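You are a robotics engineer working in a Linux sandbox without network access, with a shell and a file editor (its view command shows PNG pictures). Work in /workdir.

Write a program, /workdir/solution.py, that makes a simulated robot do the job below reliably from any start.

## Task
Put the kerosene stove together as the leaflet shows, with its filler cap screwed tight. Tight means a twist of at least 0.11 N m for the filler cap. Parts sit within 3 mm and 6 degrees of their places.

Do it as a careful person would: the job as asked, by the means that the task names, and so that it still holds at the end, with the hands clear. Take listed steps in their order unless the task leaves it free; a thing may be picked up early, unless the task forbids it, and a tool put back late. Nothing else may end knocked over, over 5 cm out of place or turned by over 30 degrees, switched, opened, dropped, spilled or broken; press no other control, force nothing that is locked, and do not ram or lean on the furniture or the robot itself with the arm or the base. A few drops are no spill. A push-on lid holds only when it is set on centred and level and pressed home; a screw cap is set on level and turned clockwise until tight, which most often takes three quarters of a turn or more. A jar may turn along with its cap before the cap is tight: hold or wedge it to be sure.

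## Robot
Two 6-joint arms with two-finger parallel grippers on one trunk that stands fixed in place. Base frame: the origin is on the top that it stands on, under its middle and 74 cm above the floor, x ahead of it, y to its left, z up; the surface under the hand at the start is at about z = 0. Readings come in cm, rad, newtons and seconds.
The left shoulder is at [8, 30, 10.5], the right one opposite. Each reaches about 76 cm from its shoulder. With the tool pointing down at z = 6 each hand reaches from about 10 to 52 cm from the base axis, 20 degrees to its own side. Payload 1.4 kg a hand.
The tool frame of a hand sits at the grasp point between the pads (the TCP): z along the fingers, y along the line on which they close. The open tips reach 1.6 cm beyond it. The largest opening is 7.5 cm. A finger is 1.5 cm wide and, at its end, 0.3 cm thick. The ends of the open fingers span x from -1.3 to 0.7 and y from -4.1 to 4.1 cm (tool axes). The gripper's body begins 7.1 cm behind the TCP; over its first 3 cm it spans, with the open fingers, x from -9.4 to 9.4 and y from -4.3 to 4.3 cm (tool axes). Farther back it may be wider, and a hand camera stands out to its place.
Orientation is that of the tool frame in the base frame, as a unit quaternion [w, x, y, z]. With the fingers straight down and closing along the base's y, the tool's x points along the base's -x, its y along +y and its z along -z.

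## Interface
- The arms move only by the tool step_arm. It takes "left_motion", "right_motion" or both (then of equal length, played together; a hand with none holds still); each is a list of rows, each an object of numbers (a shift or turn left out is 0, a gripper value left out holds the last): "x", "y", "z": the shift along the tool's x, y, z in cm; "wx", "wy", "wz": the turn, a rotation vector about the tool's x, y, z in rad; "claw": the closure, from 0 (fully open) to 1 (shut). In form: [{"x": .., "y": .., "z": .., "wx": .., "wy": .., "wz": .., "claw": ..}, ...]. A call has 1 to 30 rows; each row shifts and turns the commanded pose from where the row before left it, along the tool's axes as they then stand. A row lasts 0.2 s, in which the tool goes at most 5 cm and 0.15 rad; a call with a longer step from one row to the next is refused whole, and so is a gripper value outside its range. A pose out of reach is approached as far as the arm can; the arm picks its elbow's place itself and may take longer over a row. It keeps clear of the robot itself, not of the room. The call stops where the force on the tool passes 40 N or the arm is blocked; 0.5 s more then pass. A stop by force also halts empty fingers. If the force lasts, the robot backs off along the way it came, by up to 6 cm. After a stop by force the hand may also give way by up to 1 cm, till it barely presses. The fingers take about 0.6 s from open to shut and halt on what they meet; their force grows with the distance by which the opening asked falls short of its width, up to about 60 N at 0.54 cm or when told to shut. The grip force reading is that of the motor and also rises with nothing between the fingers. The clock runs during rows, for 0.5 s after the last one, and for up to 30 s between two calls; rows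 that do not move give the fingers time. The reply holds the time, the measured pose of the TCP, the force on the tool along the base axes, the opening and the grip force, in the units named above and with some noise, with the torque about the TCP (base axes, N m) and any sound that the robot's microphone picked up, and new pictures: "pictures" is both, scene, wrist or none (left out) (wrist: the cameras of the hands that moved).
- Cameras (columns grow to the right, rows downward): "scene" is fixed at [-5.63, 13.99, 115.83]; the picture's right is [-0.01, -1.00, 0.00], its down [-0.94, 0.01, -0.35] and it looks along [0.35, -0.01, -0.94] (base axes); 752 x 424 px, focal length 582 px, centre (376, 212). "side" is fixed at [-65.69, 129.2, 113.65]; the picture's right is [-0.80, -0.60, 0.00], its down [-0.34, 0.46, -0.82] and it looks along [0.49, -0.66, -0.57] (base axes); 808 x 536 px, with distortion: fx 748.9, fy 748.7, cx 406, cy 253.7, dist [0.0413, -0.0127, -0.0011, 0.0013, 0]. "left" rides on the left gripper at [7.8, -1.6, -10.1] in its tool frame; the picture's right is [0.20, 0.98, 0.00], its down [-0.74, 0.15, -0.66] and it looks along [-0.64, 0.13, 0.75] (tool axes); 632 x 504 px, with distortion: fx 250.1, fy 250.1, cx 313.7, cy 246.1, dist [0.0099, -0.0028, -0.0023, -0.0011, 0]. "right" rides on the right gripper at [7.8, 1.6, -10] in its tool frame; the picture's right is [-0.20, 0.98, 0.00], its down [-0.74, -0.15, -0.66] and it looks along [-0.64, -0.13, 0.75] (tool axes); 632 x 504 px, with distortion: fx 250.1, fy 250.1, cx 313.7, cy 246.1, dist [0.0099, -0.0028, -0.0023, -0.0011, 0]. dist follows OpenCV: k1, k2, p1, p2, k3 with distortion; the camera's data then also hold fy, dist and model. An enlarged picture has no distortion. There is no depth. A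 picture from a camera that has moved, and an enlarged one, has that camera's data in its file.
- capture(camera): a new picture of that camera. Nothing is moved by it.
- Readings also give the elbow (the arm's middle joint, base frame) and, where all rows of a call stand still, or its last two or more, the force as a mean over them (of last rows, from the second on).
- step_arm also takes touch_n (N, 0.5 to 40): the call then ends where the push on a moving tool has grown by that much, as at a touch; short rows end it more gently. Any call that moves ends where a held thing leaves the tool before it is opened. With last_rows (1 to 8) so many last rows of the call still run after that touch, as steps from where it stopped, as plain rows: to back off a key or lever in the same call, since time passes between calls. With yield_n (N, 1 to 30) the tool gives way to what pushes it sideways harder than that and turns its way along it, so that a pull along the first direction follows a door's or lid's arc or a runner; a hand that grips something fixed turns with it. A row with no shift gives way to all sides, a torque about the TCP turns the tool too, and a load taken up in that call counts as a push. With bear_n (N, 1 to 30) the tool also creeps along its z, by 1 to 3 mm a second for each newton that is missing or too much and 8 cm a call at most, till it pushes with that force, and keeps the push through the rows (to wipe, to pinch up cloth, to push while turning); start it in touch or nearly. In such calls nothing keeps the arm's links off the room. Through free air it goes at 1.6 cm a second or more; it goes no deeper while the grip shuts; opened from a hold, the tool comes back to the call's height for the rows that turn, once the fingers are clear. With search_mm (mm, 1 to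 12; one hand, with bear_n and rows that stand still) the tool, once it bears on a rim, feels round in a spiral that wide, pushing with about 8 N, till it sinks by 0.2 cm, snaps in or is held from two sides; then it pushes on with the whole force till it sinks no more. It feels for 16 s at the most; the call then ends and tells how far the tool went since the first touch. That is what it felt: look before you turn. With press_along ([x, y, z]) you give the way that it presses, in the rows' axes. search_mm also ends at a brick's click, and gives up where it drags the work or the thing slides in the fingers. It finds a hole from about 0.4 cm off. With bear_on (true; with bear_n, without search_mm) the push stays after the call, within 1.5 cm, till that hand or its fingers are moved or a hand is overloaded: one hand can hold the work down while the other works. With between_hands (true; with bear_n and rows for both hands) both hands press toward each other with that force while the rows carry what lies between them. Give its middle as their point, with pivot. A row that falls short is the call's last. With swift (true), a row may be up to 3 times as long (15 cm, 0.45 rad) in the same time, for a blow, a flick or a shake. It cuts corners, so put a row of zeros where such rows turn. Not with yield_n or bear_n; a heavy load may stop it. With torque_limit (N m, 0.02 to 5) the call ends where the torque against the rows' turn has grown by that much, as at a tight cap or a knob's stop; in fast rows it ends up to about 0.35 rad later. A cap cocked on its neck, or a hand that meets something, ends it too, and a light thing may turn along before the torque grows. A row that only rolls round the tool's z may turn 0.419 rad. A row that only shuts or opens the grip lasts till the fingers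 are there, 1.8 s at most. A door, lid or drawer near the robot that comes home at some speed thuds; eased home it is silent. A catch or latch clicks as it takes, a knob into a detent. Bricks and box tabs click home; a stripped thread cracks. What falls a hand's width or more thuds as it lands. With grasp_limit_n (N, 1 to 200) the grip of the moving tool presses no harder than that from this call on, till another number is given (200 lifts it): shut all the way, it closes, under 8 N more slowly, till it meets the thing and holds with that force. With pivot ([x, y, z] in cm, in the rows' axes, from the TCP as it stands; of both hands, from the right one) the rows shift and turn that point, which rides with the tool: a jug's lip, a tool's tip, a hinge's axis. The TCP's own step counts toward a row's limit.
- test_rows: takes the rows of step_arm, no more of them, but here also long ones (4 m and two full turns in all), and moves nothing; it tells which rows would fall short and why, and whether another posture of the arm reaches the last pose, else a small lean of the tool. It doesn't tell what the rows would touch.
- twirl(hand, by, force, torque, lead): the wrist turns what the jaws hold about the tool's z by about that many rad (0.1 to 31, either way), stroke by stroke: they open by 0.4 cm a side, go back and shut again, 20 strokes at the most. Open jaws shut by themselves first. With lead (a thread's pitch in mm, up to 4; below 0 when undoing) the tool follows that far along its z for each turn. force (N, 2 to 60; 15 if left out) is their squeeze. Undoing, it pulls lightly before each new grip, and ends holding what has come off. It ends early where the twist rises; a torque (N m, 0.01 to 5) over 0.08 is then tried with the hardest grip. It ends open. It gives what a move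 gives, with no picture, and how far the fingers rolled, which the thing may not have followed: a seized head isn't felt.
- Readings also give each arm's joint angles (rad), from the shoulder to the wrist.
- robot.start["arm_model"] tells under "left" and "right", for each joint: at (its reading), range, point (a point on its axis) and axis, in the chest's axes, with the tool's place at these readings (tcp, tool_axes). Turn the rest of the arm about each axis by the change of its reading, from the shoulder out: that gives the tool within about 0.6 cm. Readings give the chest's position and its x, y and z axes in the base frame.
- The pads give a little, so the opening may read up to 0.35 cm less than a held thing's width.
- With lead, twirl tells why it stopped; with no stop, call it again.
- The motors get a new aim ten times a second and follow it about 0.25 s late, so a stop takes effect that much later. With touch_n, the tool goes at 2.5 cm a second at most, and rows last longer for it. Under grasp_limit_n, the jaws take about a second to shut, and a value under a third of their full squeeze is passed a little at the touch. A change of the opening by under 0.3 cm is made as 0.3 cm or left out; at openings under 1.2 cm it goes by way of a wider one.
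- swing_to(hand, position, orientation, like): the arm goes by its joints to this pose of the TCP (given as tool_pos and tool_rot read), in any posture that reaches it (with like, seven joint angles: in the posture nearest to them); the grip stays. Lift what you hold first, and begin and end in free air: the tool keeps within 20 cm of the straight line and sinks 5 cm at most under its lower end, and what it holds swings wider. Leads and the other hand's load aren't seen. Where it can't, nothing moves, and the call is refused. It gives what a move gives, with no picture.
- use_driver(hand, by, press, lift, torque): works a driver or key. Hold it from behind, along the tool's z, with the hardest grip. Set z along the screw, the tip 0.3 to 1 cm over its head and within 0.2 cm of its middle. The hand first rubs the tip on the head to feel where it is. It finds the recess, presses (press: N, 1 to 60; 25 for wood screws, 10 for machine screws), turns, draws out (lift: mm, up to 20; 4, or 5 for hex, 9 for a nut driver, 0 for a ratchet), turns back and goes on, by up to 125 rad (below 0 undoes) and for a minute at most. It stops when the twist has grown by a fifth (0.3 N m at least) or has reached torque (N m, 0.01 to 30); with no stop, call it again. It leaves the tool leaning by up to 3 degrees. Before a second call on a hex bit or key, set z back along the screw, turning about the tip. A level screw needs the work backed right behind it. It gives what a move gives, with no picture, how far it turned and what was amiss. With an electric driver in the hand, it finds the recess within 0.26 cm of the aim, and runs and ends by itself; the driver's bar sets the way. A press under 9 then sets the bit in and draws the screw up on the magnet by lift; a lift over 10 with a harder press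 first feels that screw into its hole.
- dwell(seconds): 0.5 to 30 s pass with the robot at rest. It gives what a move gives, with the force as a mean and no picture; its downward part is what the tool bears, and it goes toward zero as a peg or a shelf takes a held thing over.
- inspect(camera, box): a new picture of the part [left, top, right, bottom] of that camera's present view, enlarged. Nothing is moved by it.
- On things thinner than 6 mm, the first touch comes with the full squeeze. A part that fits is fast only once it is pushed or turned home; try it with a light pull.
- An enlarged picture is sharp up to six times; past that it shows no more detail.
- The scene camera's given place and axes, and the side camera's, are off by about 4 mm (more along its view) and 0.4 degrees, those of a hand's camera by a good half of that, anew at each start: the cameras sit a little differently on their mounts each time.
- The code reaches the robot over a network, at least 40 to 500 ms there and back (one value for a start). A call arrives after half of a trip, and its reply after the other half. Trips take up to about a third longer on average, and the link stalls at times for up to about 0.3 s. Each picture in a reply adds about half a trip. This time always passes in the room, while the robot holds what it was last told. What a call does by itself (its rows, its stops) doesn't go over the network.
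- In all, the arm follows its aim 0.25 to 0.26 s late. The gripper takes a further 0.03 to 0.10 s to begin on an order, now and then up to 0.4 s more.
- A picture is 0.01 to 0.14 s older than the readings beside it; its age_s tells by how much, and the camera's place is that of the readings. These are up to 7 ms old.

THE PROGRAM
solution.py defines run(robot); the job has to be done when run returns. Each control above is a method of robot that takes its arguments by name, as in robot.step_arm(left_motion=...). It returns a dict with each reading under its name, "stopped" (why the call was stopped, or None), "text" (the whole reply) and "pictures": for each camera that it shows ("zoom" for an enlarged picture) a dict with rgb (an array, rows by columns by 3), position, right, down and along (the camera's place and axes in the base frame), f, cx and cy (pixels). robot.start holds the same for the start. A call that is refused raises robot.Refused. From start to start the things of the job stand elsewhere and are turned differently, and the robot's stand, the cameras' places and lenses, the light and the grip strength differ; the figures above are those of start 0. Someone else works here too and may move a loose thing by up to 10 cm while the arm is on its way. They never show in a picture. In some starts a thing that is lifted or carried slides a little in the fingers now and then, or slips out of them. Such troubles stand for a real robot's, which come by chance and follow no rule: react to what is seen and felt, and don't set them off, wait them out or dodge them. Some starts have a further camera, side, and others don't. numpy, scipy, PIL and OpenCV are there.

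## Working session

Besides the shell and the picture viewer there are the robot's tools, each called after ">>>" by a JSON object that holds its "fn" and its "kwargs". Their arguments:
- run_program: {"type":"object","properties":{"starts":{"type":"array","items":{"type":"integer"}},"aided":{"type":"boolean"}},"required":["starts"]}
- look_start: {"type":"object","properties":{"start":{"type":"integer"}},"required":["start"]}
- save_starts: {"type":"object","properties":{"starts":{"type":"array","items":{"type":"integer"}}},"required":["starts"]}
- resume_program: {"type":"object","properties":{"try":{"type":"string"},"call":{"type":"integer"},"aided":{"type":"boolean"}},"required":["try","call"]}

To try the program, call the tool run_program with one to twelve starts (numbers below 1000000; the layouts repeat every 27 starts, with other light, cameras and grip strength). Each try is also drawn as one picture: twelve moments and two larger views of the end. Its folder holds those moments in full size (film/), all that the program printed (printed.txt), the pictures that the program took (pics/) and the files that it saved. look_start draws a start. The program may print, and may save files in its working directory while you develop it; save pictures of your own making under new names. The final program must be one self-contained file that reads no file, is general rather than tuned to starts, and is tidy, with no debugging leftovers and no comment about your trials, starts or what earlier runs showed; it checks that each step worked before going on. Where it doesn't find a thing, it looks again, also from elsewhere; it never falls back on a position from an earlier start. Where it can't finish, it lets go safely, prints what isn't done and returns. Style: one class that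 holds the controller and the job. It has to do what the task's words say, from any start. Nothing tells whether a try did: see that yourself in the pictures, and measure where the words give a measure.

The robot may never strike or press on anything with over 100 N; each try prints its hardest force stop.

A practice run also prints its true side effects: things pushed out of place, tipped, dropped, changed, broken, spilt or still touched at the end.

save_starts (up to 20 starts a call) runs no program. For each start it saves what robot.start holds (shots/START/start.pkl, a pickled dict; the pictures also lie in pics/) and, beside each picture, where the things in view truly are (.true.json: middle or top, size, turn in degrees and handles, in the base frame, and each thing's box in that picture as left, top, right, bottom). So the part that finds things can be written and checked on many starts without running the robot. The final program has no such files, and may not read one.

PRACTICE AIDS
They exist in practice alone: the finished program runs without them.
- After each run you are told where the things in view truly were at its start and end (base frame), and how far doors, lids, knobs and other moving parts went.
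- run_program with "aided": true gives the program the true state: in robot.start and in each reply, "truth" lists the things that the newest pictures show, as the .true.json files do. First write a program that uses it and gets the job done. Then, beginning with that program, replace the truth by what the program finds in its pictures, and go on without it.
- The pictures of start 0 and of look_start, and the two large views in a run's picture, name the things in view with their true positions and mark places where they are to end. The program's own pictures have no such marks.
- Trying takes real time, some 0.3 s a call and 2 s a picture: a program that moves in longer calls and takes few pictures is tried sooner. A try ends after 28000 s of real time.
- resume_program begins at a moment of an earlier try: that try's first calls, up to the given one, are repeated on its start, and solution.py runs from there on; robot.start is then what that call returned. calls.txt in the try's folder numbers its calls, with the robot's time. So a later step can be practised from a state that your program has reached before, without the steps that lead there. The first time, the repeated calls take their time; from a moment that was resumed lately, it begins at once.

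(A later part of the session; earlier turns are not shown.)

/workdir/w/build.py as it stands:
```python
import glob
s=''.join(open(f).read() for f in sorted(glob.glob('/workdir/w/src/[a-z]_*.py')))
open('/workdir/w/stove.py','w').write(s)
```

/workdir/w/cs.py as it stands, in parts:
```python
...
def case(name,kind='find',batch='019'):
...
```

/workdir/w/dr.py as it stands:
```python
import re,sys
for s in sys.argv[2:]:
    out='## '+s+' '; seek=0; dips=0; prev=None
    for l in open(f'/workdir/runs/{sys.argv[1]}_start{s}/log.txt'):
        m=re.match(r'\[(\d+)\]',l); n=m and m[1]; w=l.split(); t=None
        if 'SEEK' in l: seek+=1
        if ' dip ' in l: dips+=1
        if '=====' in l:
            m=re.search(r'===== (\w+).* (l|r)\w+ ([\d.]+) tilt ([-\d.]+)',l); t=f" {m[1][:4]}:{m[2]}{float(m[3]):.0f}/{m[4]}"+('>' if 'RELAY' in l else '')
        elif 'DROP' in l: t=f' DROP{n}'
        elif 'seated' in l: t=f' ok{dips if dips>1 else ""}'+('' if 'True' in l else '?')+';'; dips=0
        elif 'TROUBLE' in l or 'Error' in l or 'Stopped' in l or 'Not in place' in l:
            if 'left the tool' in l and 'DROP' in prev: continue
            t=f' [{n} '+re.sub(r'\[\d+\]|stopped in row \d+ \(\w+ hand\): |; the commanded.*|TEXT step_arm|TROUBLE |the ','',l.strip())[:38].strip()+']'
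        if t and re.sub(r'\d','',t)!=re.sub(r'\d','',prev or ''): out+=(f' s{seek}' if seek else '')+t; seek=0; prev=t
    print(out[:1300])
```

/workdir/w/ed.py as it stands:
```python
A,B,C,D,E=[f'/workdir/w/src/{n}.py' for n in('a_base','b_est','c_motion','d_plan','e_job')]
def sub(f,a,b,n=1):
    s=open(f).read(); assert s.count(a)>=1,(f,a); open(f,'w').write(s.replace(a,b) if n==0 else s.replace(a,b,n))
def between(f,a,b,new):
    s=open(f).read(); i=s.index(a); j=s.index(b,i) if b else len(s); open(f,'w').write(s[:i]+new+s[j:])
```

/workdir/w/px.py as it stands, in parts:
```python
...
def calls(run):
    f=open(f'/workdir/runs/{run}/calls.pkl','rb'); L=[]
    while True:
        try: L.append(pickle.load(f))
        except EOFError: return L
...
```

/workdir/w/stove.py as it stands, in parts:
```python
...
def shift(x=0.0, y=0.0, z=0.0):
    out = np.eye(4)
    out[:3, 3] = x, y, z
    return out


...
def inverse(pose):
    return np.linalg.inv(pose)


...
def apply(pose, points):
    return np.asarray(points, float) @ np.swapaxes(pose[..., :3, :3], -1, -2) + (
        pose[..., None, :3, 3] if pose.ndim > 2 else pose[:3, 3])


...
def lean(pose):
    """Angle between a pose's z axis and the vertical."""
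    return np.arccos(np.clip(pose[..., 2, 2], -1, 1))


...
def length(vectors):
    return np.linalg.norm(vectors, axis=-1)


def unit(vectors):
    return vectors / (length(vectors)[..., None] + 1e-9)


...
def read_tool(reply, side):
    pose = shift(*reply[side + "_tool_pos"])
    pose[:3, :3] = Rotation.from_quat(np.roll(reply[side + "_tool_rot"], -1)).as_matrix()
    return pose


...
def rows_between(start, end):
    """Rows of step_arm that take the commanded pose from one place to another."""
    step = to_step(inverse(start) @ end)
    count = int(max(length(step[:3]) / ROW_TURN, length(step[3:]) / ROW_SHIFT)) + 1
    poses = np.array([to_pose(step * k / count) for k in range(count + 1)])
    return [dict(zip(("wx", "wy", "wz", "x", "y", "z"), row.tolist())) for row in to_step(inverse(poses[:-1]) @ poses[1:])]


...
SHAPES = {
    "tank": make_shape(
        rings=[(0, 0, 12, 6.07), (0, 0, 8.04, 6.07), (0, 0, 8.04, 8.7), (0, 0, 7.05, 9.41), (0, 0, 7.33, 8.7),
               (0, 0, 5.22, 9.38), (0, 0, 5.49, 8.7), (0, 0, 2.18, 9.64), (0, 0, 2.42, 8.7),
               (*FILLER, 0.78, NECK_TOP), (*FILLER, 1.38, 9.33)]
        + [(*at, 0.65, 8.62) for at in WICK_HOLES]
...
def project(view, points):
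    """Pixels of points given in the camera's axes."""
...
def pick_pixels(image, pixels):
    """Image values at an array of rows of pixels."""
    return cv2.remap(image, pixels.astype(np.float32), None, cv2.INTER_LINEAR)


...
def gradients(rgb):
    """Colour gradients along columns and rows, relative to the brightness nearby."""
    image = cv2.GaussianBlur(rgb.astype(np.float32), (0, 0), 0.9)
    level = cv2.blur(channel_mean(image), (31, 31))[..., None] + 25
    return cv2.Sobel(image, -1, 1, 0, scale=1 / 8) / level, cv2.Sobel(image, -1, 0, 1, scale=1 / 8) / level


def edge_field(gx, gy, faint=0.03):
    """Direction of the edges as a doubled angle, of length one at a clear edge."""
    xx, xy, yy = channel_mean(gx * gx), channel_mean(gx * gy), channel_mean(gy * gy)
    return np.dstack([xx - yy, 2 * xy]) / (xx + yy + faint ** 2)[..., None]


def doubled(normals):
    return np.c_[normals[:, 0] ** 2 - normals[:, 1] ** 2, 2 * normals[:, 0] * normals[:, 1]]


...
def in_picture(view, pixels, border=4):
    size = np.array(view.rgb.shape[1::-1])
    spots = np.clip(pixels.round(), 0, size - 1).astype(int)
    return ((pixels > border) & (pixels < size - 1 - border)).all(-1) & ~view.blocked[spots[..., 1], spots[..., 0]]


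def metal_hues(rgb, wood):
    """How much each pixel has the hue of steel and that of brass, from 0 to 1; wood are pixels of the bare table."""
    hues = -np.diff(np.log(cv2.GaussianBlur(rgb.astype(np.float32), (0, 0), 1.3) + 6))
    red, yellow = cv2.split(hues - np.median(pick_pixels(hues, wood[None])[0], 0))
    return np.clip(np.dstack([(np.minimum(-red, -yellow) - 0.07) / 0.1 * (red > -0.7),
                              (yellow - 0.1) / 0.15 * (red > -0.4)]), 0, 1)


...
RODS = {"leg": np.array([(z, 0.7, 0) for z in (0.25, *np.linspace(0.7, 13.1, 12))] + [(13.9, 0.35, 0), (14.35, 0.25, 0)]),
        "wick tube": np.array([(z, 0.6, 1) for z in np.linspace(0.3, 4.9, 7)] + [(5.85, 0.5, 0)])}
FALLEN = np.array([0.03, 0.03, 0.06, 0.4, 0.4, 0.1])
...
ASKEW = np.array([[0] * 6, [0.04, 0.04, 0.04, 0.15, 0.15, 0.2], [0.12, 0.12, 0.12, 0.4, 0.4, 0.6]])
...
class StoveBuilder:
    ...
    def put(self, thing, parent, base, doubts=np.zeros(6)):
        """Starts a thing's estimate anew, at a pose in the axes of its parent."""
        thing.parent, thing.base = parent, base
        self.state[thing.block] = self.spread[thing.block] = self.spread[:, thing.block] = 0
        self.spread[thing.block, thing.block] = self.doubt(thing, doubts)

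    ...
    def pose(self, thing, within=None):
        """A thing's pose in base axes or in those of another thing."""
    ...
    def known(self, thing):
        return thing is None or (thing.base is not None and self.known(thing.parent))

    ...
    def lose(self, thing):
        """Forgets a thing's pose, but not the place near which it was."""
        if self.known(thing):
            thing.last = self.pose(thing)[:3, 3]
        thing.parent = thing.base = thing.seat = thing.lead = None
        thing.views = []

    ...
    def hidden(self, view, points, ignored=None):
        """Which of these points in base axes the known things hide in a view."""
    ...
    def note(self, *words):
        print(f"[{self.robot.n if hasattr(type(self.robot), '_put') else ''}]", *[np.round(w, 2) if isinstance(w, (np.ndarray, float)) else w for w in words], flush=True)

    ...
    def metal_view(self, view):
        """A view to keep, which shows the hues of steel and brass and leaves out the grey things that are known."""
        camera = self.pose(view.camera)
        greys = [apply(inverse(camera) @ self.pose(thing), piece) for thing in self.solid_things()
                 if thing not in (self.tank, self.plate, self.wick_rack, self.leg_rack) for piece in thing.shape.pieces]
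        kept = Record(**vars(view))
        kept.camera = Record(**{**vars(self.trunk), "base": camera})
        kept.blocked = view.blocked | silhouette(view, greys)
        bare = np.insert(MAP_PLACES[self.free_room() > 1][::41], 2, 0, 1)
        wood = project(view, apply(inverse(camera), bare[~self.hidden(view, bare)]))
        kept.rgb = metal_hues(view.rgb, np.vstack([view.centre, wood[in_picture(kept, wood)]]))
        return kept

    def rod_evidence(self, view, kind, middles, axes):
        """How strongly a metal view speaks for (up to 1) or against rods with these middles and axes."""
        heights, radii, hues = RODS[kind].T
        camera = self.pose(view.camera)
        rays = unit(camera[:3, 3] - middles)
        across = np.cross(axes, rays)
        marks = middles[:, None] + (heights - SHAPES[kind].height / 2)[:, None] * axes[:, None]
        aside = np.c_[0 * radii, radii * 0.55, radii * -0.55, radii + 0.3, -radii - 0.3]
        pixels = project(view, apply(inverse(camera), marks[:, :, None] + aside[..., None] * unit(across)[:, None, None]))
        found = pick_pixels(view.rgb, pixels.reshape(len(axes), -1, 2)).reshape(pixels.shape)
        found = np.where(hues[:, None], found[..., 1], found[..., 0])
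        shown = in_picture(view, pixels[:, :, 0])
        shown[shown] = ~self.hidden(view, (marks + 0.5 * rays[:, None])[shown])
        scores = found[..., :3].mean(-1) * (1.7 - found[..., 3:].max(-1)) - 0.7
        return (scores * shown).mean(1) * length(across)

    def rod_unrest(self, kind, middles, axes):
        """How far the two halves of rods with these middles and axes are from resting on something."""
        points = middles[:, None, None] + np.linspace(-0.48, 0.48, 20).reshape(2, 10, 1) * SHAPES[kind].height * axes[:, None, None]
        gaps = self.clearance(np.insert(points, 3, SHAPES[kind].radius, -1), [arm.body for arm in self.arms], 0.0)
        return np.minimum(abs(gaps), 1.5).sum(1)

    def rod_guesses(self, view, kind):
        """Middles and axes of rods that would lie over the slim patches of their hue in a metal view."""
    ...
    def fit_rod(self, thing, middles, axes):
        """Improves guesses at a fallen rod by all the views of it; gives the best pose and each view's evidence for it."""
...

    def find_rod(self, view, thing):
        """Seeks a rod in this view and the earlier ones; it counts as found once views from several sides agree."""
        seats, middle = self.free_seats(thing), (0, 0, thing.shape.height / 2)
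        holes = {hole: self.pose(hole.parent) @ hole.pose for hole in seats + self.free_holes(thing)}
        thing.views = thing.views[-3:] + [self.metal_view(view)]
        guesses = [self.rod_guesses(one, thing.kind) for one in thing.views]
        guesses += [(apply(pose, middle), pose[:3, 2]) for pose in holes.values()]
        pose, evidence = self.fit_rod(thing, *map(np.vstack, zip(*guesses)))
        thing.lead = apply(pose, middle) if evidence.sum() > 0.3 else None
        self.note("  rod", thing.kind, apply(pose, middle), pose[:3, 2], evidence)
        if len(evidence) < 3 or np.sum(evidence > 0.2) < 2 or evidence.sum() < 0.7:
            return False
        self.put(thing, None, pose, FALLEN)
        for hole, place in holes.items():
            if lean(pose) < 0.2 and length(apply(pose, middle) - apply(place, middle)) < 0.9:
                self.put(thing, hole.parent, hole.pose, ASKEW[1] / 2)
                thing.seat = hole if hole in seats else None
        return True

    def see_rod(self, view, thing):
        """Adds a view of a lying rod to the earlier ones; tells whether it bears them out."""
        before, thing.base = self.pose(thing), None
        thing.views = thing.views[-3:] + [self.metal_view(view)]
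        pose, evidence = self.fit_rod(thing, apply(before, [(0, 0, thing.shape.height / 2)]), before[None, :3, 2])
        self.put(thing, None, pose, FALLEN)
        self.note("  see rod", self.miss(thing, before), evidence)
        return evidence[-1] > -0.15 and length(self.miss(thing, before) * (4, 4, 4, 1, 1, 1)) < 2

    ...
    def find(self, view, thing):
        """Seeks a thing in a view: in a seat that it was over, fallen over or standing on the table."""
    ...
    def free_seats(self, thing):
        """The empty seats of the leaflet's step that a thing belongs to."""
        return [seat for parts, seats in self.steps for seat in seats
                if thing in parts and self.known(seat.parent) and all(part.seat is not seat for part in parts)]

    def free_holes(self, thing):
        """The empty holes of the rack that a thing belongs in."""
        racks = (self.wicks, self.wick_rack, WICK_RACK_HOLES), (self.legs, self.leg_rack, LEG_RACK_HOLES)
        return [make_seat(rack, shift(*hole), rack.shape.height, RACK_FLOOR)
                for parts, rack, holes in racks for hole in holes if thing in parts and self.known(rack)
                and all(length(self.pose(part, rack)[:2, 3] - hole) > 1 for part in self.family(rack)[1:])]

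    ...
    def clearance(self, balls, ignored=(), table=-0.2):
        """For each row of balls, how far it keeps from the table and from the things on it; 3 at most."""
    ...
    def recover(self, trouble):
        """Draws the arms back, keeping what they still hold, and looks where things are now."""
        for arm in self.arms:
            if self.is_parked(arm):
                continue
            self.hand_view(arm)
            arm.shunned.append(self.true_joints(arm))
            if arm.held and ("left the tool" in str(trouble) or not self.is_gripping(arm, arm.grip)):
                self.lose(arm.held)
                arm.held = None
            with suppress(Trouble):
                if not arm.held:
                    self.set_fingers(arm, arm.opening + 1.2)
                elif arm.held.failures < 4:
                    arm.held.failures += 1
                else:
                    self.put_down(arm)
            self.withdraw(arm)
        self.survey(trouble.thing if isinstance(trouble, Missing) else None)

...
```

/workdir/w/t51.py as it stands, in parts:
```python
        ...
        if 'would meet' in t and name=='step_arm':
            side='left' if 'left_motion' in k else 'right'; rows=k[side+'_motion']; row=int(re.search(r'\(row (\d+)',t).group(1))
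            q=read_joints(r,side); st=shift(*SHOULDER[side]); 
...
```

View /tmp/m.png

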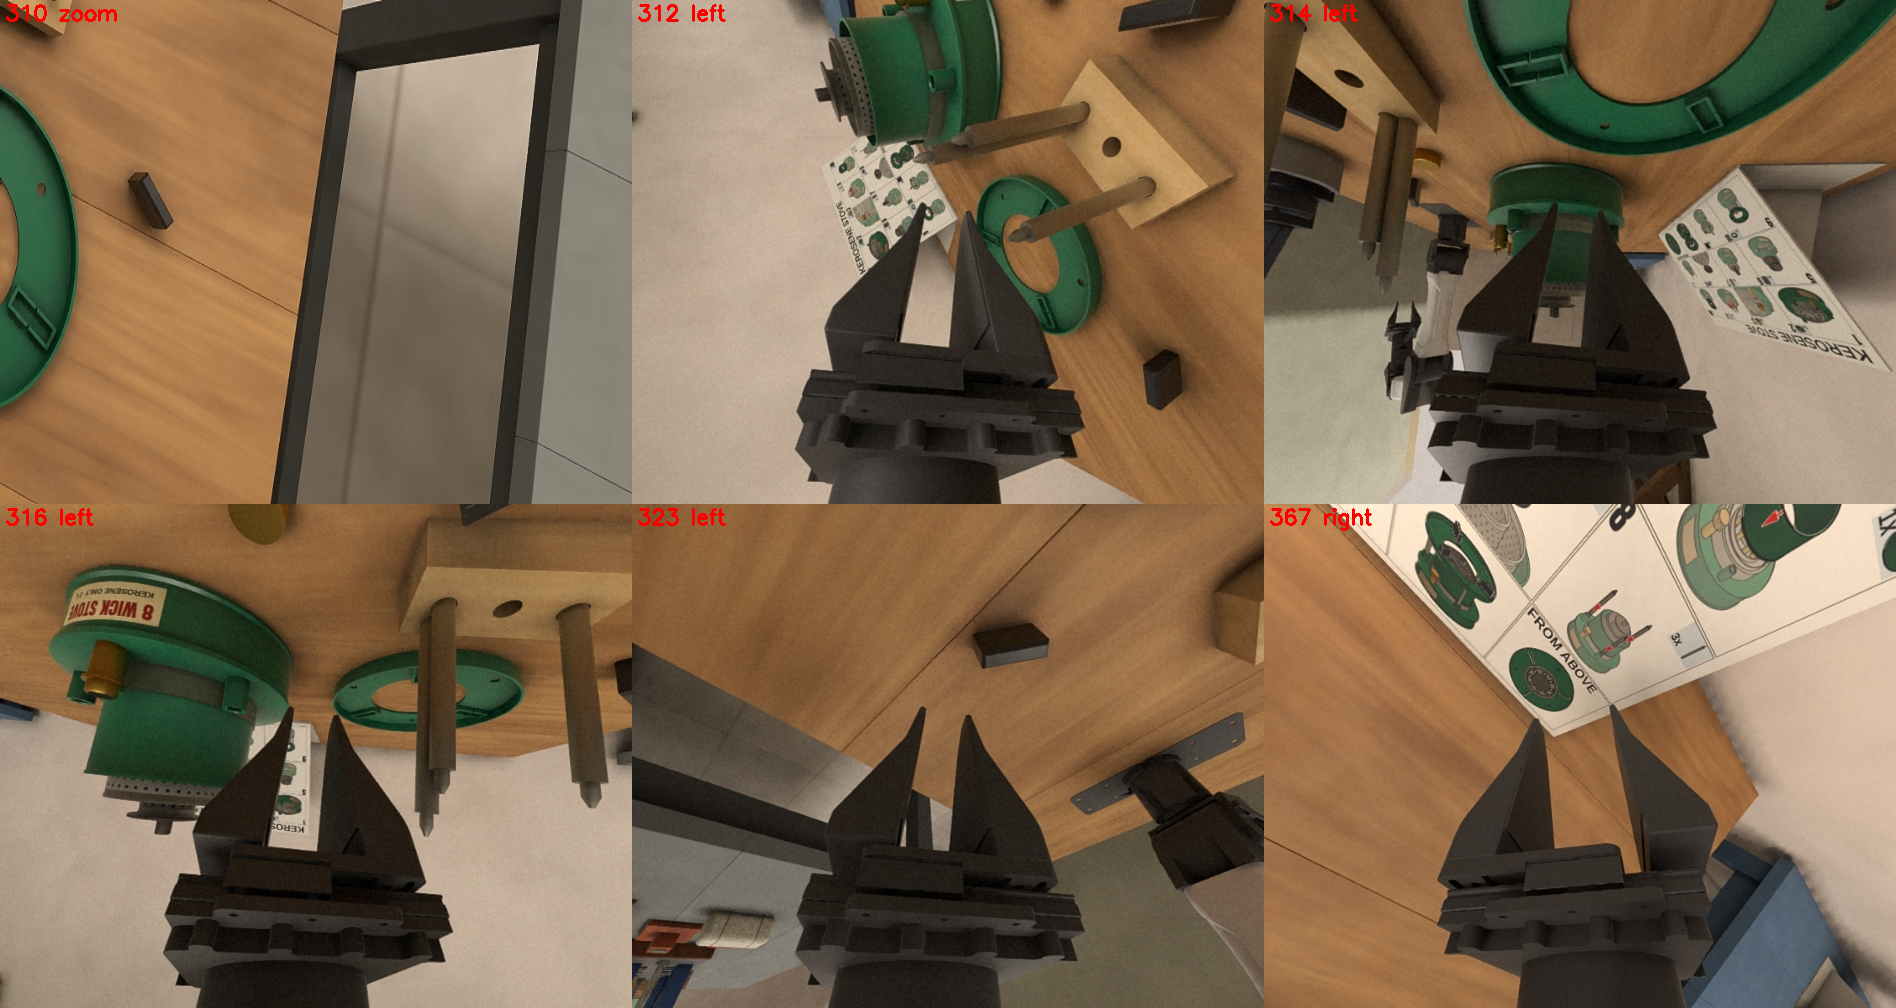

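```bash
cd /workdir/w; time (for s in 10 14; do echo 020_start$s; done | xargs -P2 -n1 python3 mk.py); ls ../cases | grep "020_start1[04]" | tr '\n' ' '; sed -n '/^def metal_hues/,/^def from_above/p' src/a_base.py; sed -n '/def hand_view/,/def metal_view/p' src/b_est.py | sed -n '11,400p'
```

```text
020_start14 274 367
020_start10 594 595
find_020_start10_054.pkl find_020_start10_056.pkl find_020_start10_058.pkl find_020_start10_086.pkl find_020_start10_154.pkl find_020_start10_156.pkl find_020_start10_158.pkl find_020_start10_183.pkl find_020_start10_310.pkl find_020_start10_312.pkl find_020_start10_314.pkl find_020_start10_316.pkl find_020_start10_467.pkl find_020_start10_469.pkl find_020_start10_471.pkl find_020_start10_524.pkl find_020_start10_526.pkl find_020_start10_528.pkl find_020_start14_054.pkl find_020_start14_091.pkl find_020_start14_093.pkl find_020_start14_095.pkl find_020_start14_199.pkl plan_020_start10_434.pkl def metal_hues(rgb, wood):
    """How much each pixel has the hue of steel and that of brass, from 0 to 1; wood are pixels of the bare table."""
    hues = -np.diff(np.log(cv2.GaussianBlur(rgb.astype(np.float32), (0, 0), 1.3) + 6))
    red, yellow = cv2.split(hues - np.median(pick_pixels(hues, wood[None])[0], 0))
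    return np.clip(np.dstack([(np.minimum(-red, -yellow) - 0.07) / 0.1 * (red > -0.7),
                              (yellow - 0.1) / 0.15 * (red > -0.4)]), 0, 1)


MAP_STEP = 0.3
MAP_X, MAP_Y = np.arange(-18, 90, MAP_STEP), np.arange(-96, 96, MAP_STEP)
MAP_PLACES = np.dstack(np.meshgrid(MAP_X, MAP_Y))


def from_above(view, pose, height):
            picture = self.robot.inspect(camera=arm.side, box=box)["pictures"]["zoom"]
        view = make_view(picture, arm.camera)
        view.blocked = np.logical_or(*(finger_mask(view, self.pose(one.hand, arm.camera), one.opening) for one in self.arms))
        return view

    def see_fingers(self, view, arm):
        """The fingers' outline tells how the camera sits on the hand."""
        shape = finger_shape(arm.opening)
        pose, slopes = self.relative(view, arm.hand)
        fit = match_outline(view, pose, slopes @ self.spread @ slopes.T + MODEL_NOISE, shape.points, shape.tangents)
        self.note("fingers", fit.share, fit.surprise, fit.step * 10)
        if fit.share > 0.6:
            fit.pose, fit.extra, fit.information = pose @ to_pose(fit.step), np.zeros(6), 0.2 * fit.information
            self.accept(view, arm.hand, fit)

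    def unsure(self, view, thing):
        """How far off a thing may be, as seen from a camera."""
        slopes = self.relative(view, thing)[1][3:]
        return np.sqrt(np.trace(slopes @ self.spread @ slopes.T))

    def near(self, view, reach):
        """The things that stand on the table within reach of a camera, the largest first."""
        eye = self.pose(view.camera)[:3, 3]
        return sorted((thing for thing in self.loose if thing.parent is None and self.known(thing) and not self.is_lying(thing)
                       and length(self.pose(thing)[:3, 3] - eye) < reach + thing.shape.radius), key=lambda one: -one.shape.radius)

    def see_around(self, view, unsure=0.15):
        """Improves the estimates of the things on the table near the camera that are not known well; gives those seen."""
        return [thing for thing in self.near(view, 42) if self.unsure(view, thing) > unsure
                and self.see(view, thing, 0.55, shown=0.2 if thing is self.tank else 0.5, whole=True)]

    def has_gone(self, view, thing):
        """Whether a view that should show a thing well does not show it."""
        fit = self.match(view, thing, True, JOGGED[1])
        self.note("  check", thing.kind, fit.share, fit.shown, fit.surprise)
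        return fit.shown > 0.3 and fit.share < 0.3

    # ------------------------------------------------------------ finding things

    def scene_view(self):
        """The scene camera's picture, pieced together from enlarged parts."""
        picture = self.robot.capture(camera="scene")["pictures"]["scene"]
        height, width = picture["rgb"].shape[:2]
        view = make_view(picture, self.scene)
        view.rgb, view.blocked = np.zeros((3 * height, 3 * width, 3), np.uint8), np.zeros((3 * height, 3 * width), bool)
        view.focal, view.centre, view.dist = 3 * view.focal, 3 * view.centre + 1, None
        for column, row in product(range(3), repeat=2):
            left, top = int(column * 0.33 * width), int(row * 0.33 * height)
            box = [left, top, left + int(0.34 * width), top + int(0.34 * height)]
            tile = make_view(self.robot.inspect(camera="scene", box=box)["pictures"]["zoom"], self.scene)
            scale = view.focal / tile.focal
            cv2.warpAffine(tile.rgb, np.c_[np.diag(scale), view.centre - scale * tile.centre], view.rgb.shape[1::-1],
                           view.rgb, cv2.INTER_LINEAR, cv2.BORDER_TRANSPARENT)
        return view

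    def learn_table(self, view):
        """Notes the colour and extent of the table, and where the leaflet stands."""
        rgb = edge_map(view, self.pose(view.camera), 0)[1].astype(np.float32) + 4
        middle = rgb[np.ix_(abs(MAP_Y) < 40, abs(MAP_X - 30) < 25)].reshape(-1, 3)
        tint = np.log(cv2.blur(rgb, (3, 3)) / np.median(middle[middle[:, 0] > middle[:, 1]], 0))
        wooden = (tint.max(-1) - tint.min(-1) < 0.28) & (tint.mean(-1) > -1)
        wooden = cv2.morphologyEx(wooden.astype(np.uint8), cv2.MORPH_OPEN, np.ones((7, 7), np.uint8))
        _, labels, sizes, _ = cv2.connectedComponentsWithStats(wooden)
        largest = np.argwhere(labels == 1 + sizes[1:, cv2.CC_STAT_AREA].argmax())[:, ::-1]
        self.table = np.zeros_like(wooden)
        cv2.fillConvexPoly(self.table, cv2.boxPoints(cv2.minAreaRect(largest.astype(np.int32))).astype(np.int32), 1)
        self.find_leaflet(view, np.clip(tint[..., 2], 0, 0.7) * (tint[..., 0] > -0.25) * self.table)

    def find_leaflet(self, view, paper):
        """The leaflet's foot is a straight border between paper and wood, with wood at both ends."""
        coarse = cv2.resize(paper, None, fx=0.5, fy=0.5, interpolation=cv2.INTER_AREA)
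        found = []
        for yaw in np.radians(np.arange(-90, 90, 3)):
            kernel = np.zeros((113, 113), np.float32)
            for weight, x0, x1, y0, y1 in ((3, 0.3, 2.5, -20.7, 20.7), (-2, -2.5, -0.3, -20.7, 20.7),
                                           (-1, 0, 2, 21.5, 25), (-1, 0, 2, -25, -21.5)):
                spots = apply(turn(2, yaw), [(x0, y0, 0), (x1, y0, 0), (x1, y1, 0), (x0, y1, 0)])[:, :2] / MAP_STEP / 2 + 56
                strip = cv2.fillConvexPoly(np.zeros_like(kernel), np.round(spots * 8).astype(np.int32), 1, shift=3)
                kernel += weight * strip / strip.sum()
            merit = cv2.filter2D(coarse, -1, kernel, borderType=cv2.BORDER_CONSTANT)
            row, column = np.unravel_index(merit.argmax(), merit.shape)
            found.append((merit.max(), planar(MAP_X[2 * column], MAP_Y[2 * row], yaw)))
        poses = [pose for _, pose in sorted(found, key=lambda one: -one[0])[:8]]
        self.choose(view, self.leaflet, [(None, pose, (0, 0, 0.02, 0.5, 0.8, 0)) for pose in poses], 0)

    def free_room(self, ignored=()):
        """Map of the distance from each place well within the table to the nearest known thing."""
        free = np.ones_like(self.table)
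        for other in self.solid_things():
            if other not in ignored and other.kind != "arm" and other.parent is None:
                for piece in other.shape.pieces:
                    paint(free, apply(self.pose(other), piece), 0)
        within = cv2.distanceTransform(self.table, cv2.DIST_L2, 3) * MAP_STEP > 4
        return cv2.distanceTransform(free, cv2.DIST_L2, 3) * MAP_STEP * within

    def family_edges(self, thing):
        """Edge points and their directions of a thing and all that stands in it, in its axes, and the large parts' heights."""
        self.put(thing, None, np.eye(4))
        members = [(member.shape, self.pose(member)) for member in self.family(thing)]
        thing.base = None
        return (np.vstack([apply(pose, shape.points) for shape, pose in members]),
                np.vstack([shape.tangents @ pose[:3, :3].T for shape, pose in members]),
                [pose[2, 3] + shape.height for shape, pose in members[1:] if shape.radius > 5])

    def standing(self, view, thing):
        """Likely poses of a thing that stands on the table."""
        levels, period, room = SOUGHT[thing.kind]
        points, tangents, tops = self.family_edges(thing)
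        layers = []
        for level in [*levels, *tops]:
            chosen = np.flatnonzero((abs(points[:, 2] - level) < 0.06) & (abs(tangents[:, 2]) < 0.1))
            chosen = chosen[::len(chosen) // 80 + 1]
            if len(chosen):
                field, rgb = edge_map(view, self.pose(view.camera), level)
                layers.append((field, points[chosen], tangents[chosen]))
        merit, yaws = turning_merit(layers, np.arange(0, period or 0.001, 0.45 / thing.shape.radius))
        if thing.kind == "support":
            merit *= darkness(rgb)
        poses = peaks(merit * (self.free_room() > room), yaws, 12)
        if thing in (self.tank, self.plate):
            return [best_turn(view, self.pose(view.camera), pose, points, tangents) for pose in poses[:3]]
        return poses

    def lying(self, view, thing):
        """Likely poses of a thing that lies on the table."""
        rest = LYING[thing.kind]
        frame = make_shape(lines=frame_lines(*apply(rest, thing.shape.hull).max(0)[:2], 0), spacing=0.4)
        field, rgb = edge_map(view, self.pose(view.camera), rest[2, 3])
        merit, yaws = turning_merit([(field, frame.points, frame.tangents)], np.arange(0, np.pi, 0.45 / frame.radius))
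        if thing.kind == "support":
            merit *= darkness(rgb)
        return [pose @ turn(2, end) @ rest for pose in peaks(merit * (self.free_room() > 1), yaws, 8) for end in (0, np.pi)]

    def metal_view(self, view):
real	3m9.297s
user	4m44.508s
sys	0m6.332s
```

```bash
cd /workdir/w; python3 - <<'E'
import glob,os
from px import *
for d in sorted(glob.glob('/workdir/runs/0*_start*')):
    run=os.path.basename(d)
    if not os.path.exists(d+'/calls.pkl'): continue
    L=calls(run); log=open(d+'/log.txt').read().split('\n') if os.path.exists(d+'/log.txt') else []
    for n,(name,k,r) in enumerate(L):
        if r.get('stopped') and 'left the tool' in str(r['stopped']):
            s='left' if 'left_motion' in k else 'right'
            g=max(i for i in range(n) if L[i][0]=='step_arm' and L[i][1].get(s+'_motion')==[{'claw':1.0}])
            kinds=[l for l in log if '=====' in l and int(l[1:l.index(']')])<n]
            print(run,n,kinds[-1].split('=====')[1][:16],len(kinds),'since grip: calls',n-g,'t %.1f'%(r['t']-L[g][2]['t']),'moved',np.round(np.subtract(r[s+'_tool_pos'],L[g][2][s+'_tool_pos']),1),'t',r['t'])
E
ls -d ../runs/01[2-7]* | cut -d/ -f3 | cut -d_ -f1 | uniq -c | tr '\n' ' '
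```

```text
011_start3 113  drum left 2.22  6 since grip: calls 2 t 3.7 moved [-0.9  1.6 16.1] t 238.2
012_start22 279  plate right 4.4 15 since grip: calls 2 t 5.8 moved [ -4.4 -19.3  24. ] t 455.6
012_start24 292  support right 6 16 since grip: calls 18 t 28.4 moved [-12.4 -31.5  27.8] t 455.9
014_start13 544  support left 6. 22 since grip: calls 2 t 3.3 moved [14.7  0.7  8.6] t 729.3
014_start26 476  spreader left 2 17 since grip: calls 2 t 2.9 moved [ 9.7  0.7 10.2] t 691.1
017_start13 352  leg right 3.49  14 since grip: calls 2 t 4.5 moved [18.2 -4.6 23.3] t 575.7
017_start16 296  spreader left 2 13 since grip: calls 2 t 2.3 moved [ 0.3 -0.1  2.3] t 482.4
017_start26 281  wide sleeve rig 11 since grip: calls 2 t 3.4 moved [ 5.9 12.1  9.8] t 480.3
017_start26 321  narrow sleeve l 13 since grip: calls 1 t 2.4 moved [ 0.3 -0.3  2.3] t 547.0
017_start28 329  spreader left 2 15 since grip: calls 2 t 3.5 moved [6.5 0.8 9.8] t 612.5
019_start22 114  drum right 2.26 3 since grip: calls 2 t 3.4 moved [0.6 1.7 6.1] t 269.5
020_start13 288  spreader right  10 since grip: calls 2 t 3.1 moved [ 2.9  4.5 11.3] t 525.6
020_start2 478  leg left 14.84  17 since grip: calls 1 t 2.6 moved [ 0.7 -0.4 10.4] t 947.8
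      8 012       4 013      12 014       1 015       1 016      12 017 
```

```bash
cd /workdir/w; cat cs.py | head -30; cat > t77.py <<'E'
from cs import *
ims=[]
for n in (310,312,314,316):
    c=case(f'/workdir/cases/find_020_start10_{n}.pkl'); b,t,v=c['b'],c['thing'],c['view']
    others=[l for l in b.legs if l is not t]; P=[b.pose(l) for l in others]
    for l in others: l.base=None
    m=b.metal_view(v); mid=np.array([apply(p,(0,0,7.35)) for p in P]); off=mid[mid[:,1].argmin()]-(22.4,11.1,8.3)
    mid=np.vstack([mid,off+(23.8,10.7,10.9)])
    print(n,b.rod_evidence(m,'leg',mid,np.tile([0,0,1.],(3,1))))
    q=project(m,apply(inverse(b.pose(m.camera)),mid.mean(0))).astype(int); lo=np.clip(q-150,0,np.array(v.rgb.shape[1::-1])-300)
    cr=lambda im: cv2.resize(im[lo[1]:lo[1]+300,lo[0]:lo[0]+300].astype(np.uint8),(450,450))
    ims.append(np.vstack([cr(v.rgb[...,::-1]),cr(np.dstack([m.rgb[...,0]*255]*2+[m.blocked*128]))]))
cv2.imwrite('/tmp/m.png',np.hstack(ims))
E
python3 t77.py; python3 dr.py 019 $(ls -d ../runs/019* | sed 's/.*start//') | grep -i "drum\|wide\|spreader\|plate" | cut -c1-170 | head -30
```

```text
from dbg import *
import io,contextlib
_L={}
def case(name,kind='find',batch='019'):
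    s,n=name.split('_'); d=pickle.load(open(f'/workdir/cases/{kind}_{batch}_start{s}_{n}.pkl','rb')); b=d['b']; run,n=d['run'],d['n']
    L=_L.setdefault(run,None) or calls(run); _L[run]=L
    i=max(k for k in range(n+1) if L[k][0]=='capture' and L[k][1]['camera']=='scene')
    d['truth']=L[i][2].get('truth',[])
    if kind=='plan' or d['camera'] is b.scene:
        b.robot=R8([(L[k][0],L[k][1],fill(run,k,L[k][2])) for k in [0]+list(range(i,i+10))]); v=b.scene_view()
    else:
        v=make_view(list(fill(run,n,L[n][2])['pictures'].values())[0],d['camera']); v.blocked=d['blocked']
    b.robot=None; d['view']=v
    return Record(**d)
def odd(c,kind):
    k={'leg':'stove leg','narrow sleeve':'narrow burner sleeve'}.get(kind,kind)
    return [t for t in c.truth if t['name']==k and (t['tilt']>8 or 1.2<t['foot_top_z'][0]<5)]
def crop(c,things,at,half,size=330,label=''):
    b,v=c.b,c.view; P=apply(inverse(b.pose(v.camera)),at); u=project(v,P); r=half*v.focal[0]/max(P[2],5); k=size/2/r
    M=np.array([[k,0,size/2-k*u[0]],[0,k,size/2-k*u[1]]]); im=cv2.warpAffine(v.rgb[...,::-1].copy(),M,(size,size),flags=cv2.INTER_CUBIC)
    for t in things:
        Q,_,_=b.edges_in_view(v,t)
        for w in project(v,apply(b.pose(t,v.camera),Q))@M[:,:2].T+M[:,2]: cv2.circle(im,(int(w[0]*8),int(w[1]*8)),6,(0,0,255),-1,cv2.LINE_AA,3)
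        w=project(v,apply(b.pose(t,v.camera),(0,0,t.shape.height+.5)))@M[:,:2].T+M[:,2]; cv2.circle(im,(int(w[0]),int(w[1])),3,(255,128,0),-1)
    cv2.putText(im,label,(3,14),0,.5,(255,255,255),1,cv2.LINE_AA); return im
def grid(ims,cols):
    ims=ims+[0*ims[0]]*(-len(ims)%cols); cv2.imwrite('/tmp/m.png',np.vstack([np.hstack(ims[i:i+cols]) for i in range(0,len(ims),cols)]))
if __name__=='__main__':
    ims=[]
    for name in sys.argv[1:]:
## 22  cap:r6/0.45 DROP41 cap:r6/0.15 ok; drum:r2/0.35 DROP114 drum:r3/0.2 ok2; wide:r3/0.65 DROP157 wide:r3/0.85 ok2; narr:r3/0.65 DROP201 narr:r11/-0.8> [218 narrow sle
## 4  cap:l4/0 DROP39 [54 no way to take cap to its place] [154 GIVEN UP cap could not be put in plac] drum:l4/0.5 DROP162 drum:l4/0.5 ok2; wide:r4/0.85 DROP207 wide:r4/0Traceback (most recent call last):
  File "/workdir/w/t77.py", line 4, in <module>
    c=case(f'/workdir/cases/find_020_start10_{n}.pkl'); b,t,v=c['b'],c['thing'],c['view']
  File "/workdir/w/cs.py", line 5, in case
    s,n=name.split('_'); d=pickle.load(open(f'/workdir/cases/{kind}_{batch}_start{s}_{n}.pkl','rb')); b=d['b']; run,n=d['run'],d['n']
    ^^^
ValueError: too many values to unpack (expected 2)
```

```bash
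cd /workdir/w; sed -i "s|c=case(f'/workdir.*|c=case(f'10_{n}',batch='020'); b,t,v=c.b,c.thing,c.view|" t77.py; python3 t77.py; python3 dr.py 019 22 4 | cut -c150-600
```

```text
310 [-0.097 -0.074 -0.138]
312 [-0.236 -0.151 -0.352]
314 [-0.385 -0.168 -0.427]
316 [-0.329 -0.334 -0.39 ]
-0.8> [218 narrow sleeve lies otherwise] narr:r5/1.05 [234 narrow sleeve lies otherwise] narr:r12/-0.8> [250 narrow sleeve lies otherwise] narr:r12/1.35> [266 narrow sleeve lies otherwise] narr:r12/-1.25> [282 narrow sleeve lies otherwise] narr:r14/1.35> ok; narr:r2/0.65 ok; spre:r2/0.5 DROP338 spre:r3/0.5 ok; [None Not in place: wick tube, wick tube, wi]
.85 DROP207 wide:r4/0.85 ok2; narr:l3/0.85 DROP249 narr:l14/-0.8> [268 narrow sleeve lies otherwise] narr:l17/-1.25> [286 narrow sleeve lies otherwise] [301 no way to take narrow sleeve to its p] [381 GIVEN UP narrow sleeve could not be p] [None Stopped, as narrow sleeve could not be] [None Not in place: cap, wick tube, wick tub]
```

View /tmp/m.png

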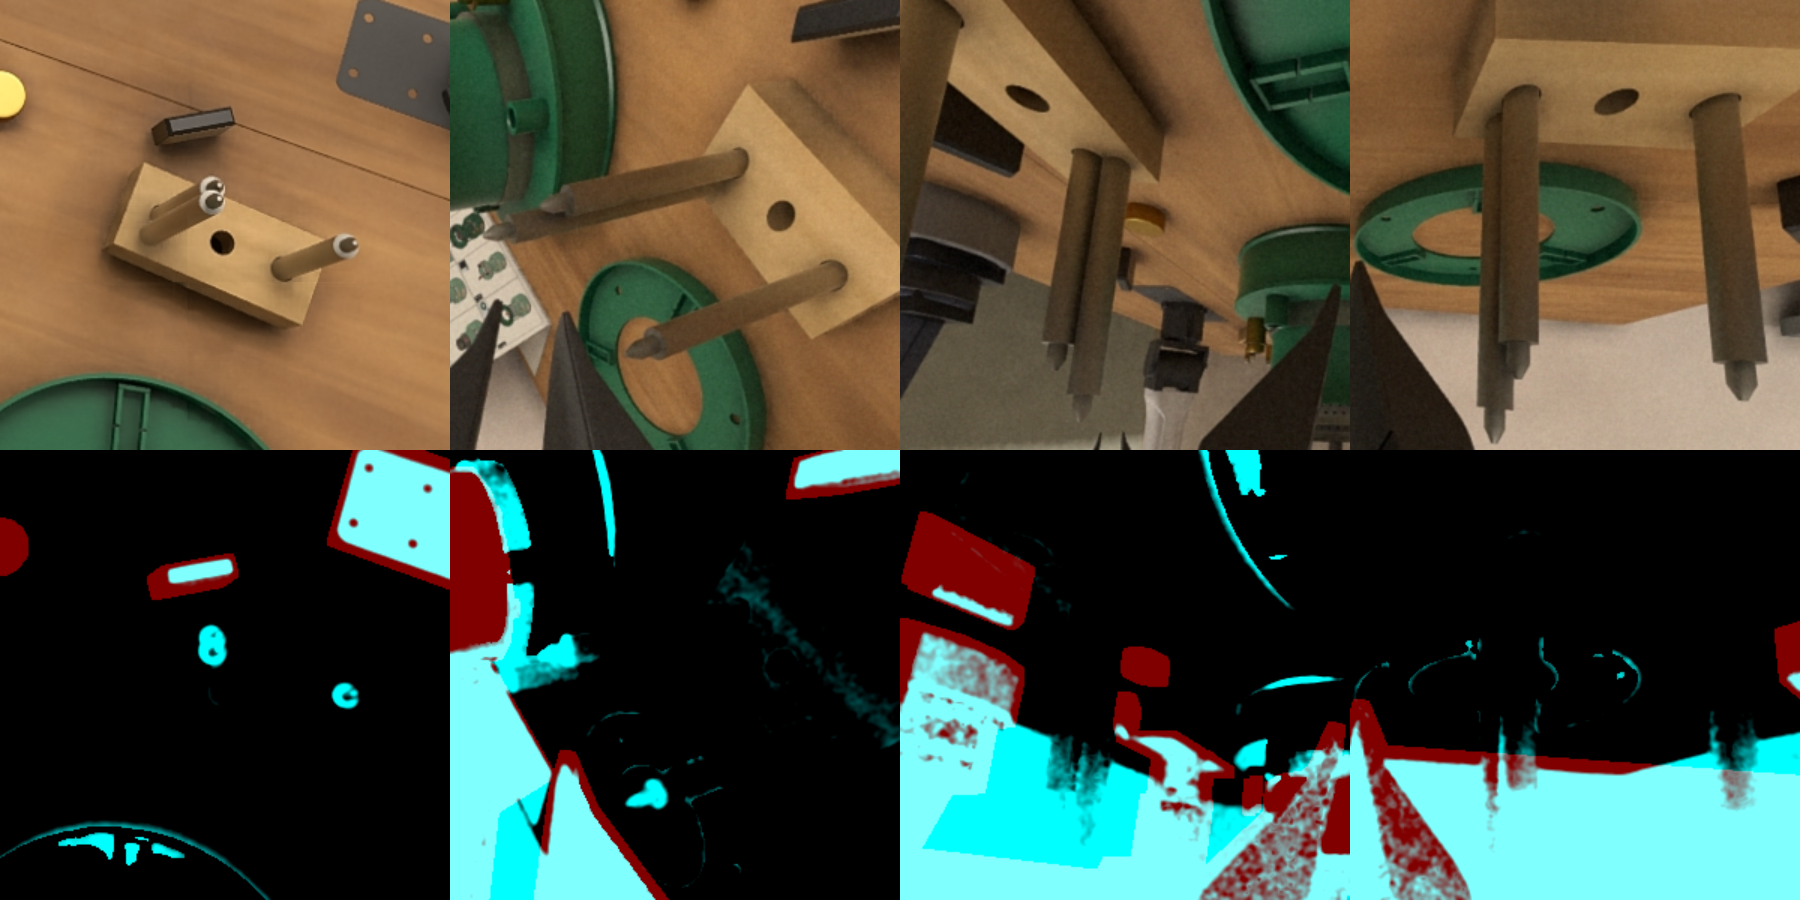

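```bash
cd /workdir/w; sed -n '/^def pick_pixels/,/^def edge_geometry/p;/^def search_step/,/^def match_outline/p' src/a_base.py; cat t65.py
```

```text
def pick_pixels(image, pixels):
    """Image values at an array of rows of pixels."""
    return cv2.remap(image, pixels.astype(np.float32), None, cv2.INTER_LINEAR)


def channel_mean(image):
    return (image[..., 0] + image[..., 1] + image[..., 2]) / 3


def gradients(rgb):
    """Colour gradients along columns and rows, relative to the brightness nearby."""
    image = cv2.GaussianBlur(rgb.astype(np.float32), (0, 0), 0.9)
    level = cv2.blur(channel_mean(image), (31, 31))[..., None] + 25
    return cv2.Sobel(image, -1, 1, 0, scale=1 / 8) / level, cv2.Sobel(image, -1, 0, 1, scale=1 / 8) / level


def edge_field(gx, gy, faint=0.03):
    """Direction of the edges as a doubled angle, of length one at a clear edge."""
    xx, xy, yy = channel_mean(gx * gx), channel_mean(gx * gy), channel_mean(gy * gy)
    return np.dstack([xx - yy, 2 * xy]) / (xx + yy + faint ** 2)[..., None]


def doubled(normals):
    return np.c_[normals[:, 0] ** 2 - normals[:, 1] ** 2, 2 * normals[:, 0] * normals[:, 1]]


def edge_geometry(view, pose, points, tangents):
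def search_step(field, pixels, normals, moves, spread):
    """The step of a pose, drawn from its covariance, that lays its outline best on the edges."""
    every = slice(None, None, len(pixels) // 250 + 1)
    pixels, wanted, moves = pixels[every], doubled(normals[every]).astype(np.float32), moves[every]
    root = np.linalg.cholesky(spread)
    scale = np.sqrt(((moves @ root) ** 2).sum((1, 2)).mean())
    slopes = np.concatenate([moves @ root, pixels[..., None]], -1).transpose(1, 0, 2).astype(np.float32)
    random = np.random.default_rng(0)
    draws = random.normal(size=(int(np.clip(30 * scale ** 2, 300, 5000)), 6)) * 1.4
    for blur in [b for b in (5.0, 3.0) if scale > 2 * b] + [2.0, 1.3, 0.8, 0.8]:
        spots = slopes @ np.c_[draws, np.ones(len(draws))].T.astype(np.float32)
        found = cv2.remap(cv2.GaussianBlur(field, (0, 0), blur), spots[0], spots[1], cv2.INTER_LINEAR)
        merit = (wanted[:, 0] @ found[..., 0] + wanted[:, 1] @ found[..., 1]) / len(wanted)
        best = draws[np.argsort(0.002 * (draws ** 2).sum(1) - merit)[:16]]
        draws = np.vstack([best, np.repeat(best, 40, 0) + random.normal(size=(640, 6)) * min(0.6, blur / scale)])
    return root @ best[0]


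def match_outline(view, pose, spread, points, tangents):
from t64 import *
G=[('3_057','3_061'),('3_157',),('3_157','3_161'),('3_356',),('3_377',),('9_060','9_063'),('9_208',),('9_229',),('9_229','9_231'),('11_062','11_064'),('11_212',),('11_240',),('18_053',),('18_236',),('18_236','18_284'),('18_260',),('24_053',),('24_178',),('24_202',),('25_053',),('25_174',),('25_196','25_198'),('18_511',),('3_356','3_508')]
ims=[]
for g in G:
    views=[C[n].b.metal_view(C[n].view) for n in g]; c=C[g[-1]]; b,t=c.b,c.thing; t.views=views; t.last=C[g[0]].thing.last; t0=time.time()
    M,X=map(np.vstack,zip(*[b.rod_guesses(v,t.kind) for v in views]))
    pose,m=b.fit_rod(t,M,X); mid=apply(pose,(0,0,t.shape.height/2)); ax=pose[:3,2]
    tr=min(odd(c,t.kind),key=lambda x:length(x['centre']-mid))
    print(g,'%.2f'%m,[round(float(b.rod_evidence(v,t.kind,mid[None],ax[None])[0]),2) for v in views],'err',np.round(mid-tr['centre'],1),'tilt %.0f/%d'%(np.degrees(lean(pose)),tr['tilt']),'unrest %.2f'%b.rod_unrest(t.kind,mid[None],ax[None])[0],'%.1fs'%(time.time()-t0))
    b.put(t,None,pose); ims.append(crop(c,[t],mid,t.shape.height*.55+2.5,size=270,label=g[-1])); t.base=None
grid(ims,6)
```

```bash
cd /workdir/w; python3 - <<'E'
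from ed import *
sub(A,'''    return np.c_[normals[:, 0] ** 2 - normals[:, 1] ** 2, 2 * normals[:, 0] * normals[:, 1]]''',
'''    return np.stack([normals[..., 0] ** 2 - normals[..., 1] ** 2, 2 * normals[..., 0] * normals[..., 1]], -1)''')
sub(B,'''"""A view to keep, which shows the hues of steel and brass and leaves out the grey things that are known."""''','''"""A view to keep, which shows the hues of steel and brass and the edges, and leaves out the known grey things."""''')
sub(B,'''        kept.rgb = metal_hues(view.rgb, np.vstack([view.centre, wood[in_picture(kept, wood)]]))
''','''        kept.rgb = np.dstack([metal_hues(view.rgb, np.vstack([view.centre, wood[in_picture(kept, wood)]])),
                              cv2.GaussianBlur(edge_field(*gradients(view.rgb), 0.02), (0, 0), 1)])
''')
between(B,'    def rod_evidence(self','    def rod_unrest(self','''    def rod_evidence(self, view, kind, middles, axes):
        """How strongly a metal view speaks for (up to 1) or against rods with these middles and axes.

        An upright leg mirrors the table, so it is known by its edges and not by its hue.
        """
        heights, radii, hues = RODS[kind].T
        camera = self.pose(view.camera)
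        rays = unit(camera[:3, 3] - middles)
        across = np.cross(axes, rays)
        marks = middles[:, None] + (heights - SHAPES[kind].height / 2)[:, None] * axes[:, None]
        aside = np.c_[0 * radii, radii * 0.55, radii * -0.55, radii + 0.3, -radii - 0.3, radii, -radii]
        pixels = project(view, apply(inverse(camera), marks[:, :, None] + aside[..., None] * unit(across)[:, None, None]))
        found = pick_pixels(view.rgb, pixels.reshape(len(axes), -1, 2)).reshape(*pixels.shape[:-1], 4)
        hue = np.where(hues[:, None], found[..., 1], found[..., 0])
        scores = hue[..., :3].mean(-1) * (1.7 - hue[..., 3:5].max(-1)) - 0.7
        mirrors = (axes[:, 2] > 0.9) & (kind == "leg")
        normals = doubled(unit(pixels[mirrors, :, 5:6] - pixels[mirrors, :, 6:]))
        scores[mirrors] = 2 * np.maximum((found[mirrors, :, 5:, 2:] * normals).sum(-1).min(-1), 0) - 0.5
        shown = in_picture(view, pixels[:, :, 0])
        shown[shown] = ~self.hidden(view, (marks + 0.5 * rays[:, None])[shown])
        return (scores * shown).mean(1) * length(across)

''')
between(B,'    def find_rod(self','    def see_rod(self','''    def find_rod(self, view, thing):
        """Seeks a rod in this view and the earlier ones; it counts as found once views from several sides agree."""
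        seats, middle = self.free_seats(thing), (0, 0, thing.shape.height / 2)
        holes = {hole: self.pose(hole.parent) @ hole.pose for hole in seats + self.free_holes(thing)}
        feet = np.vstack([self.ground(self.random.normal(thing.last, 4, (1500, 3)))] + [pose[:3, 3] for pose in holes.values()])
        thing.views = thing.views[-3:] + [self.metal_view(view)]
        guesses = [self.rod_guesses(one, thing.kind) for one in thing.views] + [(feet + middle, 0 * feet + (0, 0, 1))]
        pose, evidence = self.fit_rod(thing, *map(np.vstack, zip(*guesses)))
        thing.lead = apply(pose, middle) if evidence.sum() > 0.3 else None
        self.note("  rod", thing.kind, apply(pose, middle), pose[:3, 2], evidence)
        if len(evidence) < 3 or np.sum(evidence > 0.2) < 2 or evidence.sum() < 0.7:
            return False
        for hole, place in holes.items():
            if lean(pose) < 0.2 and length((apply(pose, middle) - apply(place, middle)) / (1, 1, 3)) < 0.9:
                self.put(thing, hole.parent, hole.pose, ASKEW[1] / 2)
                thing.seat = hole if hole in seats else None
                return True
        self.put(thing, None, shift(*self.ground(apply(pose, [middle]))[0]) if lean(pose) < 0.1 else pose, FALLEN)
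        return True

''')
sub(B,'''    def rod_unrest(self''','''    def ground(self, points):
        """The points of the table, or of the low things on it, that lie in plumb with these."""
        columns = points[:, None] * (1, 1, 0) + np.outer(np.arange(9, -0.05, -0.1), (0, 0, 1))
        gaps = self.clearance(np.insert(columns, 3, 0.05, -1)[:, :, None], [arm.body for arm in self.arms], 0.0)
        return columns[np.arange(len(points)), (gaps < 0).argmax(1)]

    def rod_unrest(self''')
E
python3 build.py; cat > t78.py <<'E'
from cs import *
import time
for ns in ((310,312,314,316),(467,469,471),(524,526,528)):
    for k in range(3):
        views=[]
        for n in ns:
            c=case(f'10_{n}',batch='020'); b,v=c.b,c.view; t=b.legs[k]; t0=time.time(); out=[]
            b.note=lambda *w: out.append(w)
            if t is not c.thing:
                if not b.known(t) or t.parent is None: break
                P=apply(b.pose(t),(0,0,7.35)); b.lose(t)
            else: P=None
            t.views=views; r=b.find(v,t); views=t.views
        else: print(n,k,r,t.parent and t.parent.kind,P is not None and P.round(1),*[np.round(x,2) for x in out[-1][2:]],r and b.pose(t)[:3,3].round(1),'%.1fs'%(time.time()-t0))
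E
python3 t78.py
```

```text
316 0 True leg rack [22.4 11.1  8.2] [22.32 11.08  8.05] [0.   0.01 1.  ] [-0.08  0.31  0.69  0.34] [22.4 11.1  0.8] 5.6s
316 1 False None False [23.66 10.65 10.79] [0.   0.01 1.  ] [0.   0.04 0.75 0.  ] False 4.9s
316 2 True leg rack [22.8 19.1  8.2] [22.82 19.04  8.58] [-0.01  0.01  1.  ] [ 0.19  0.29 -0.02  0.54] [22.8 19.1  0.8] 5.4s
471 0 True None [22.4 11.1  8.2] [29.07 32.79  0.7 ] [-0.93  0.37  0.  ] [0.93 0.54 0.77] [35.9 30.1  0.7] 4.2s
471 2 True None False [29.07 32.78  0.7 ] [-0.93  0.37  0.  ] [0.92 0.54 0.78] [35.9 30.   0.7] 4.4s
528 0 True None False [22.35  2.23  2.64] [-0.04 -0.96 -0.26] [0.94 0.69 0.39] [22.6  9.3  4.6] 4.5s
528 2 True None [29.  -5.2 13.5] [22.34  2.31  2.68] [-0.04 -0.96 -0.27] [0.92 0.69 0.42] [22.6  9.4  4.7] 4.4s
```

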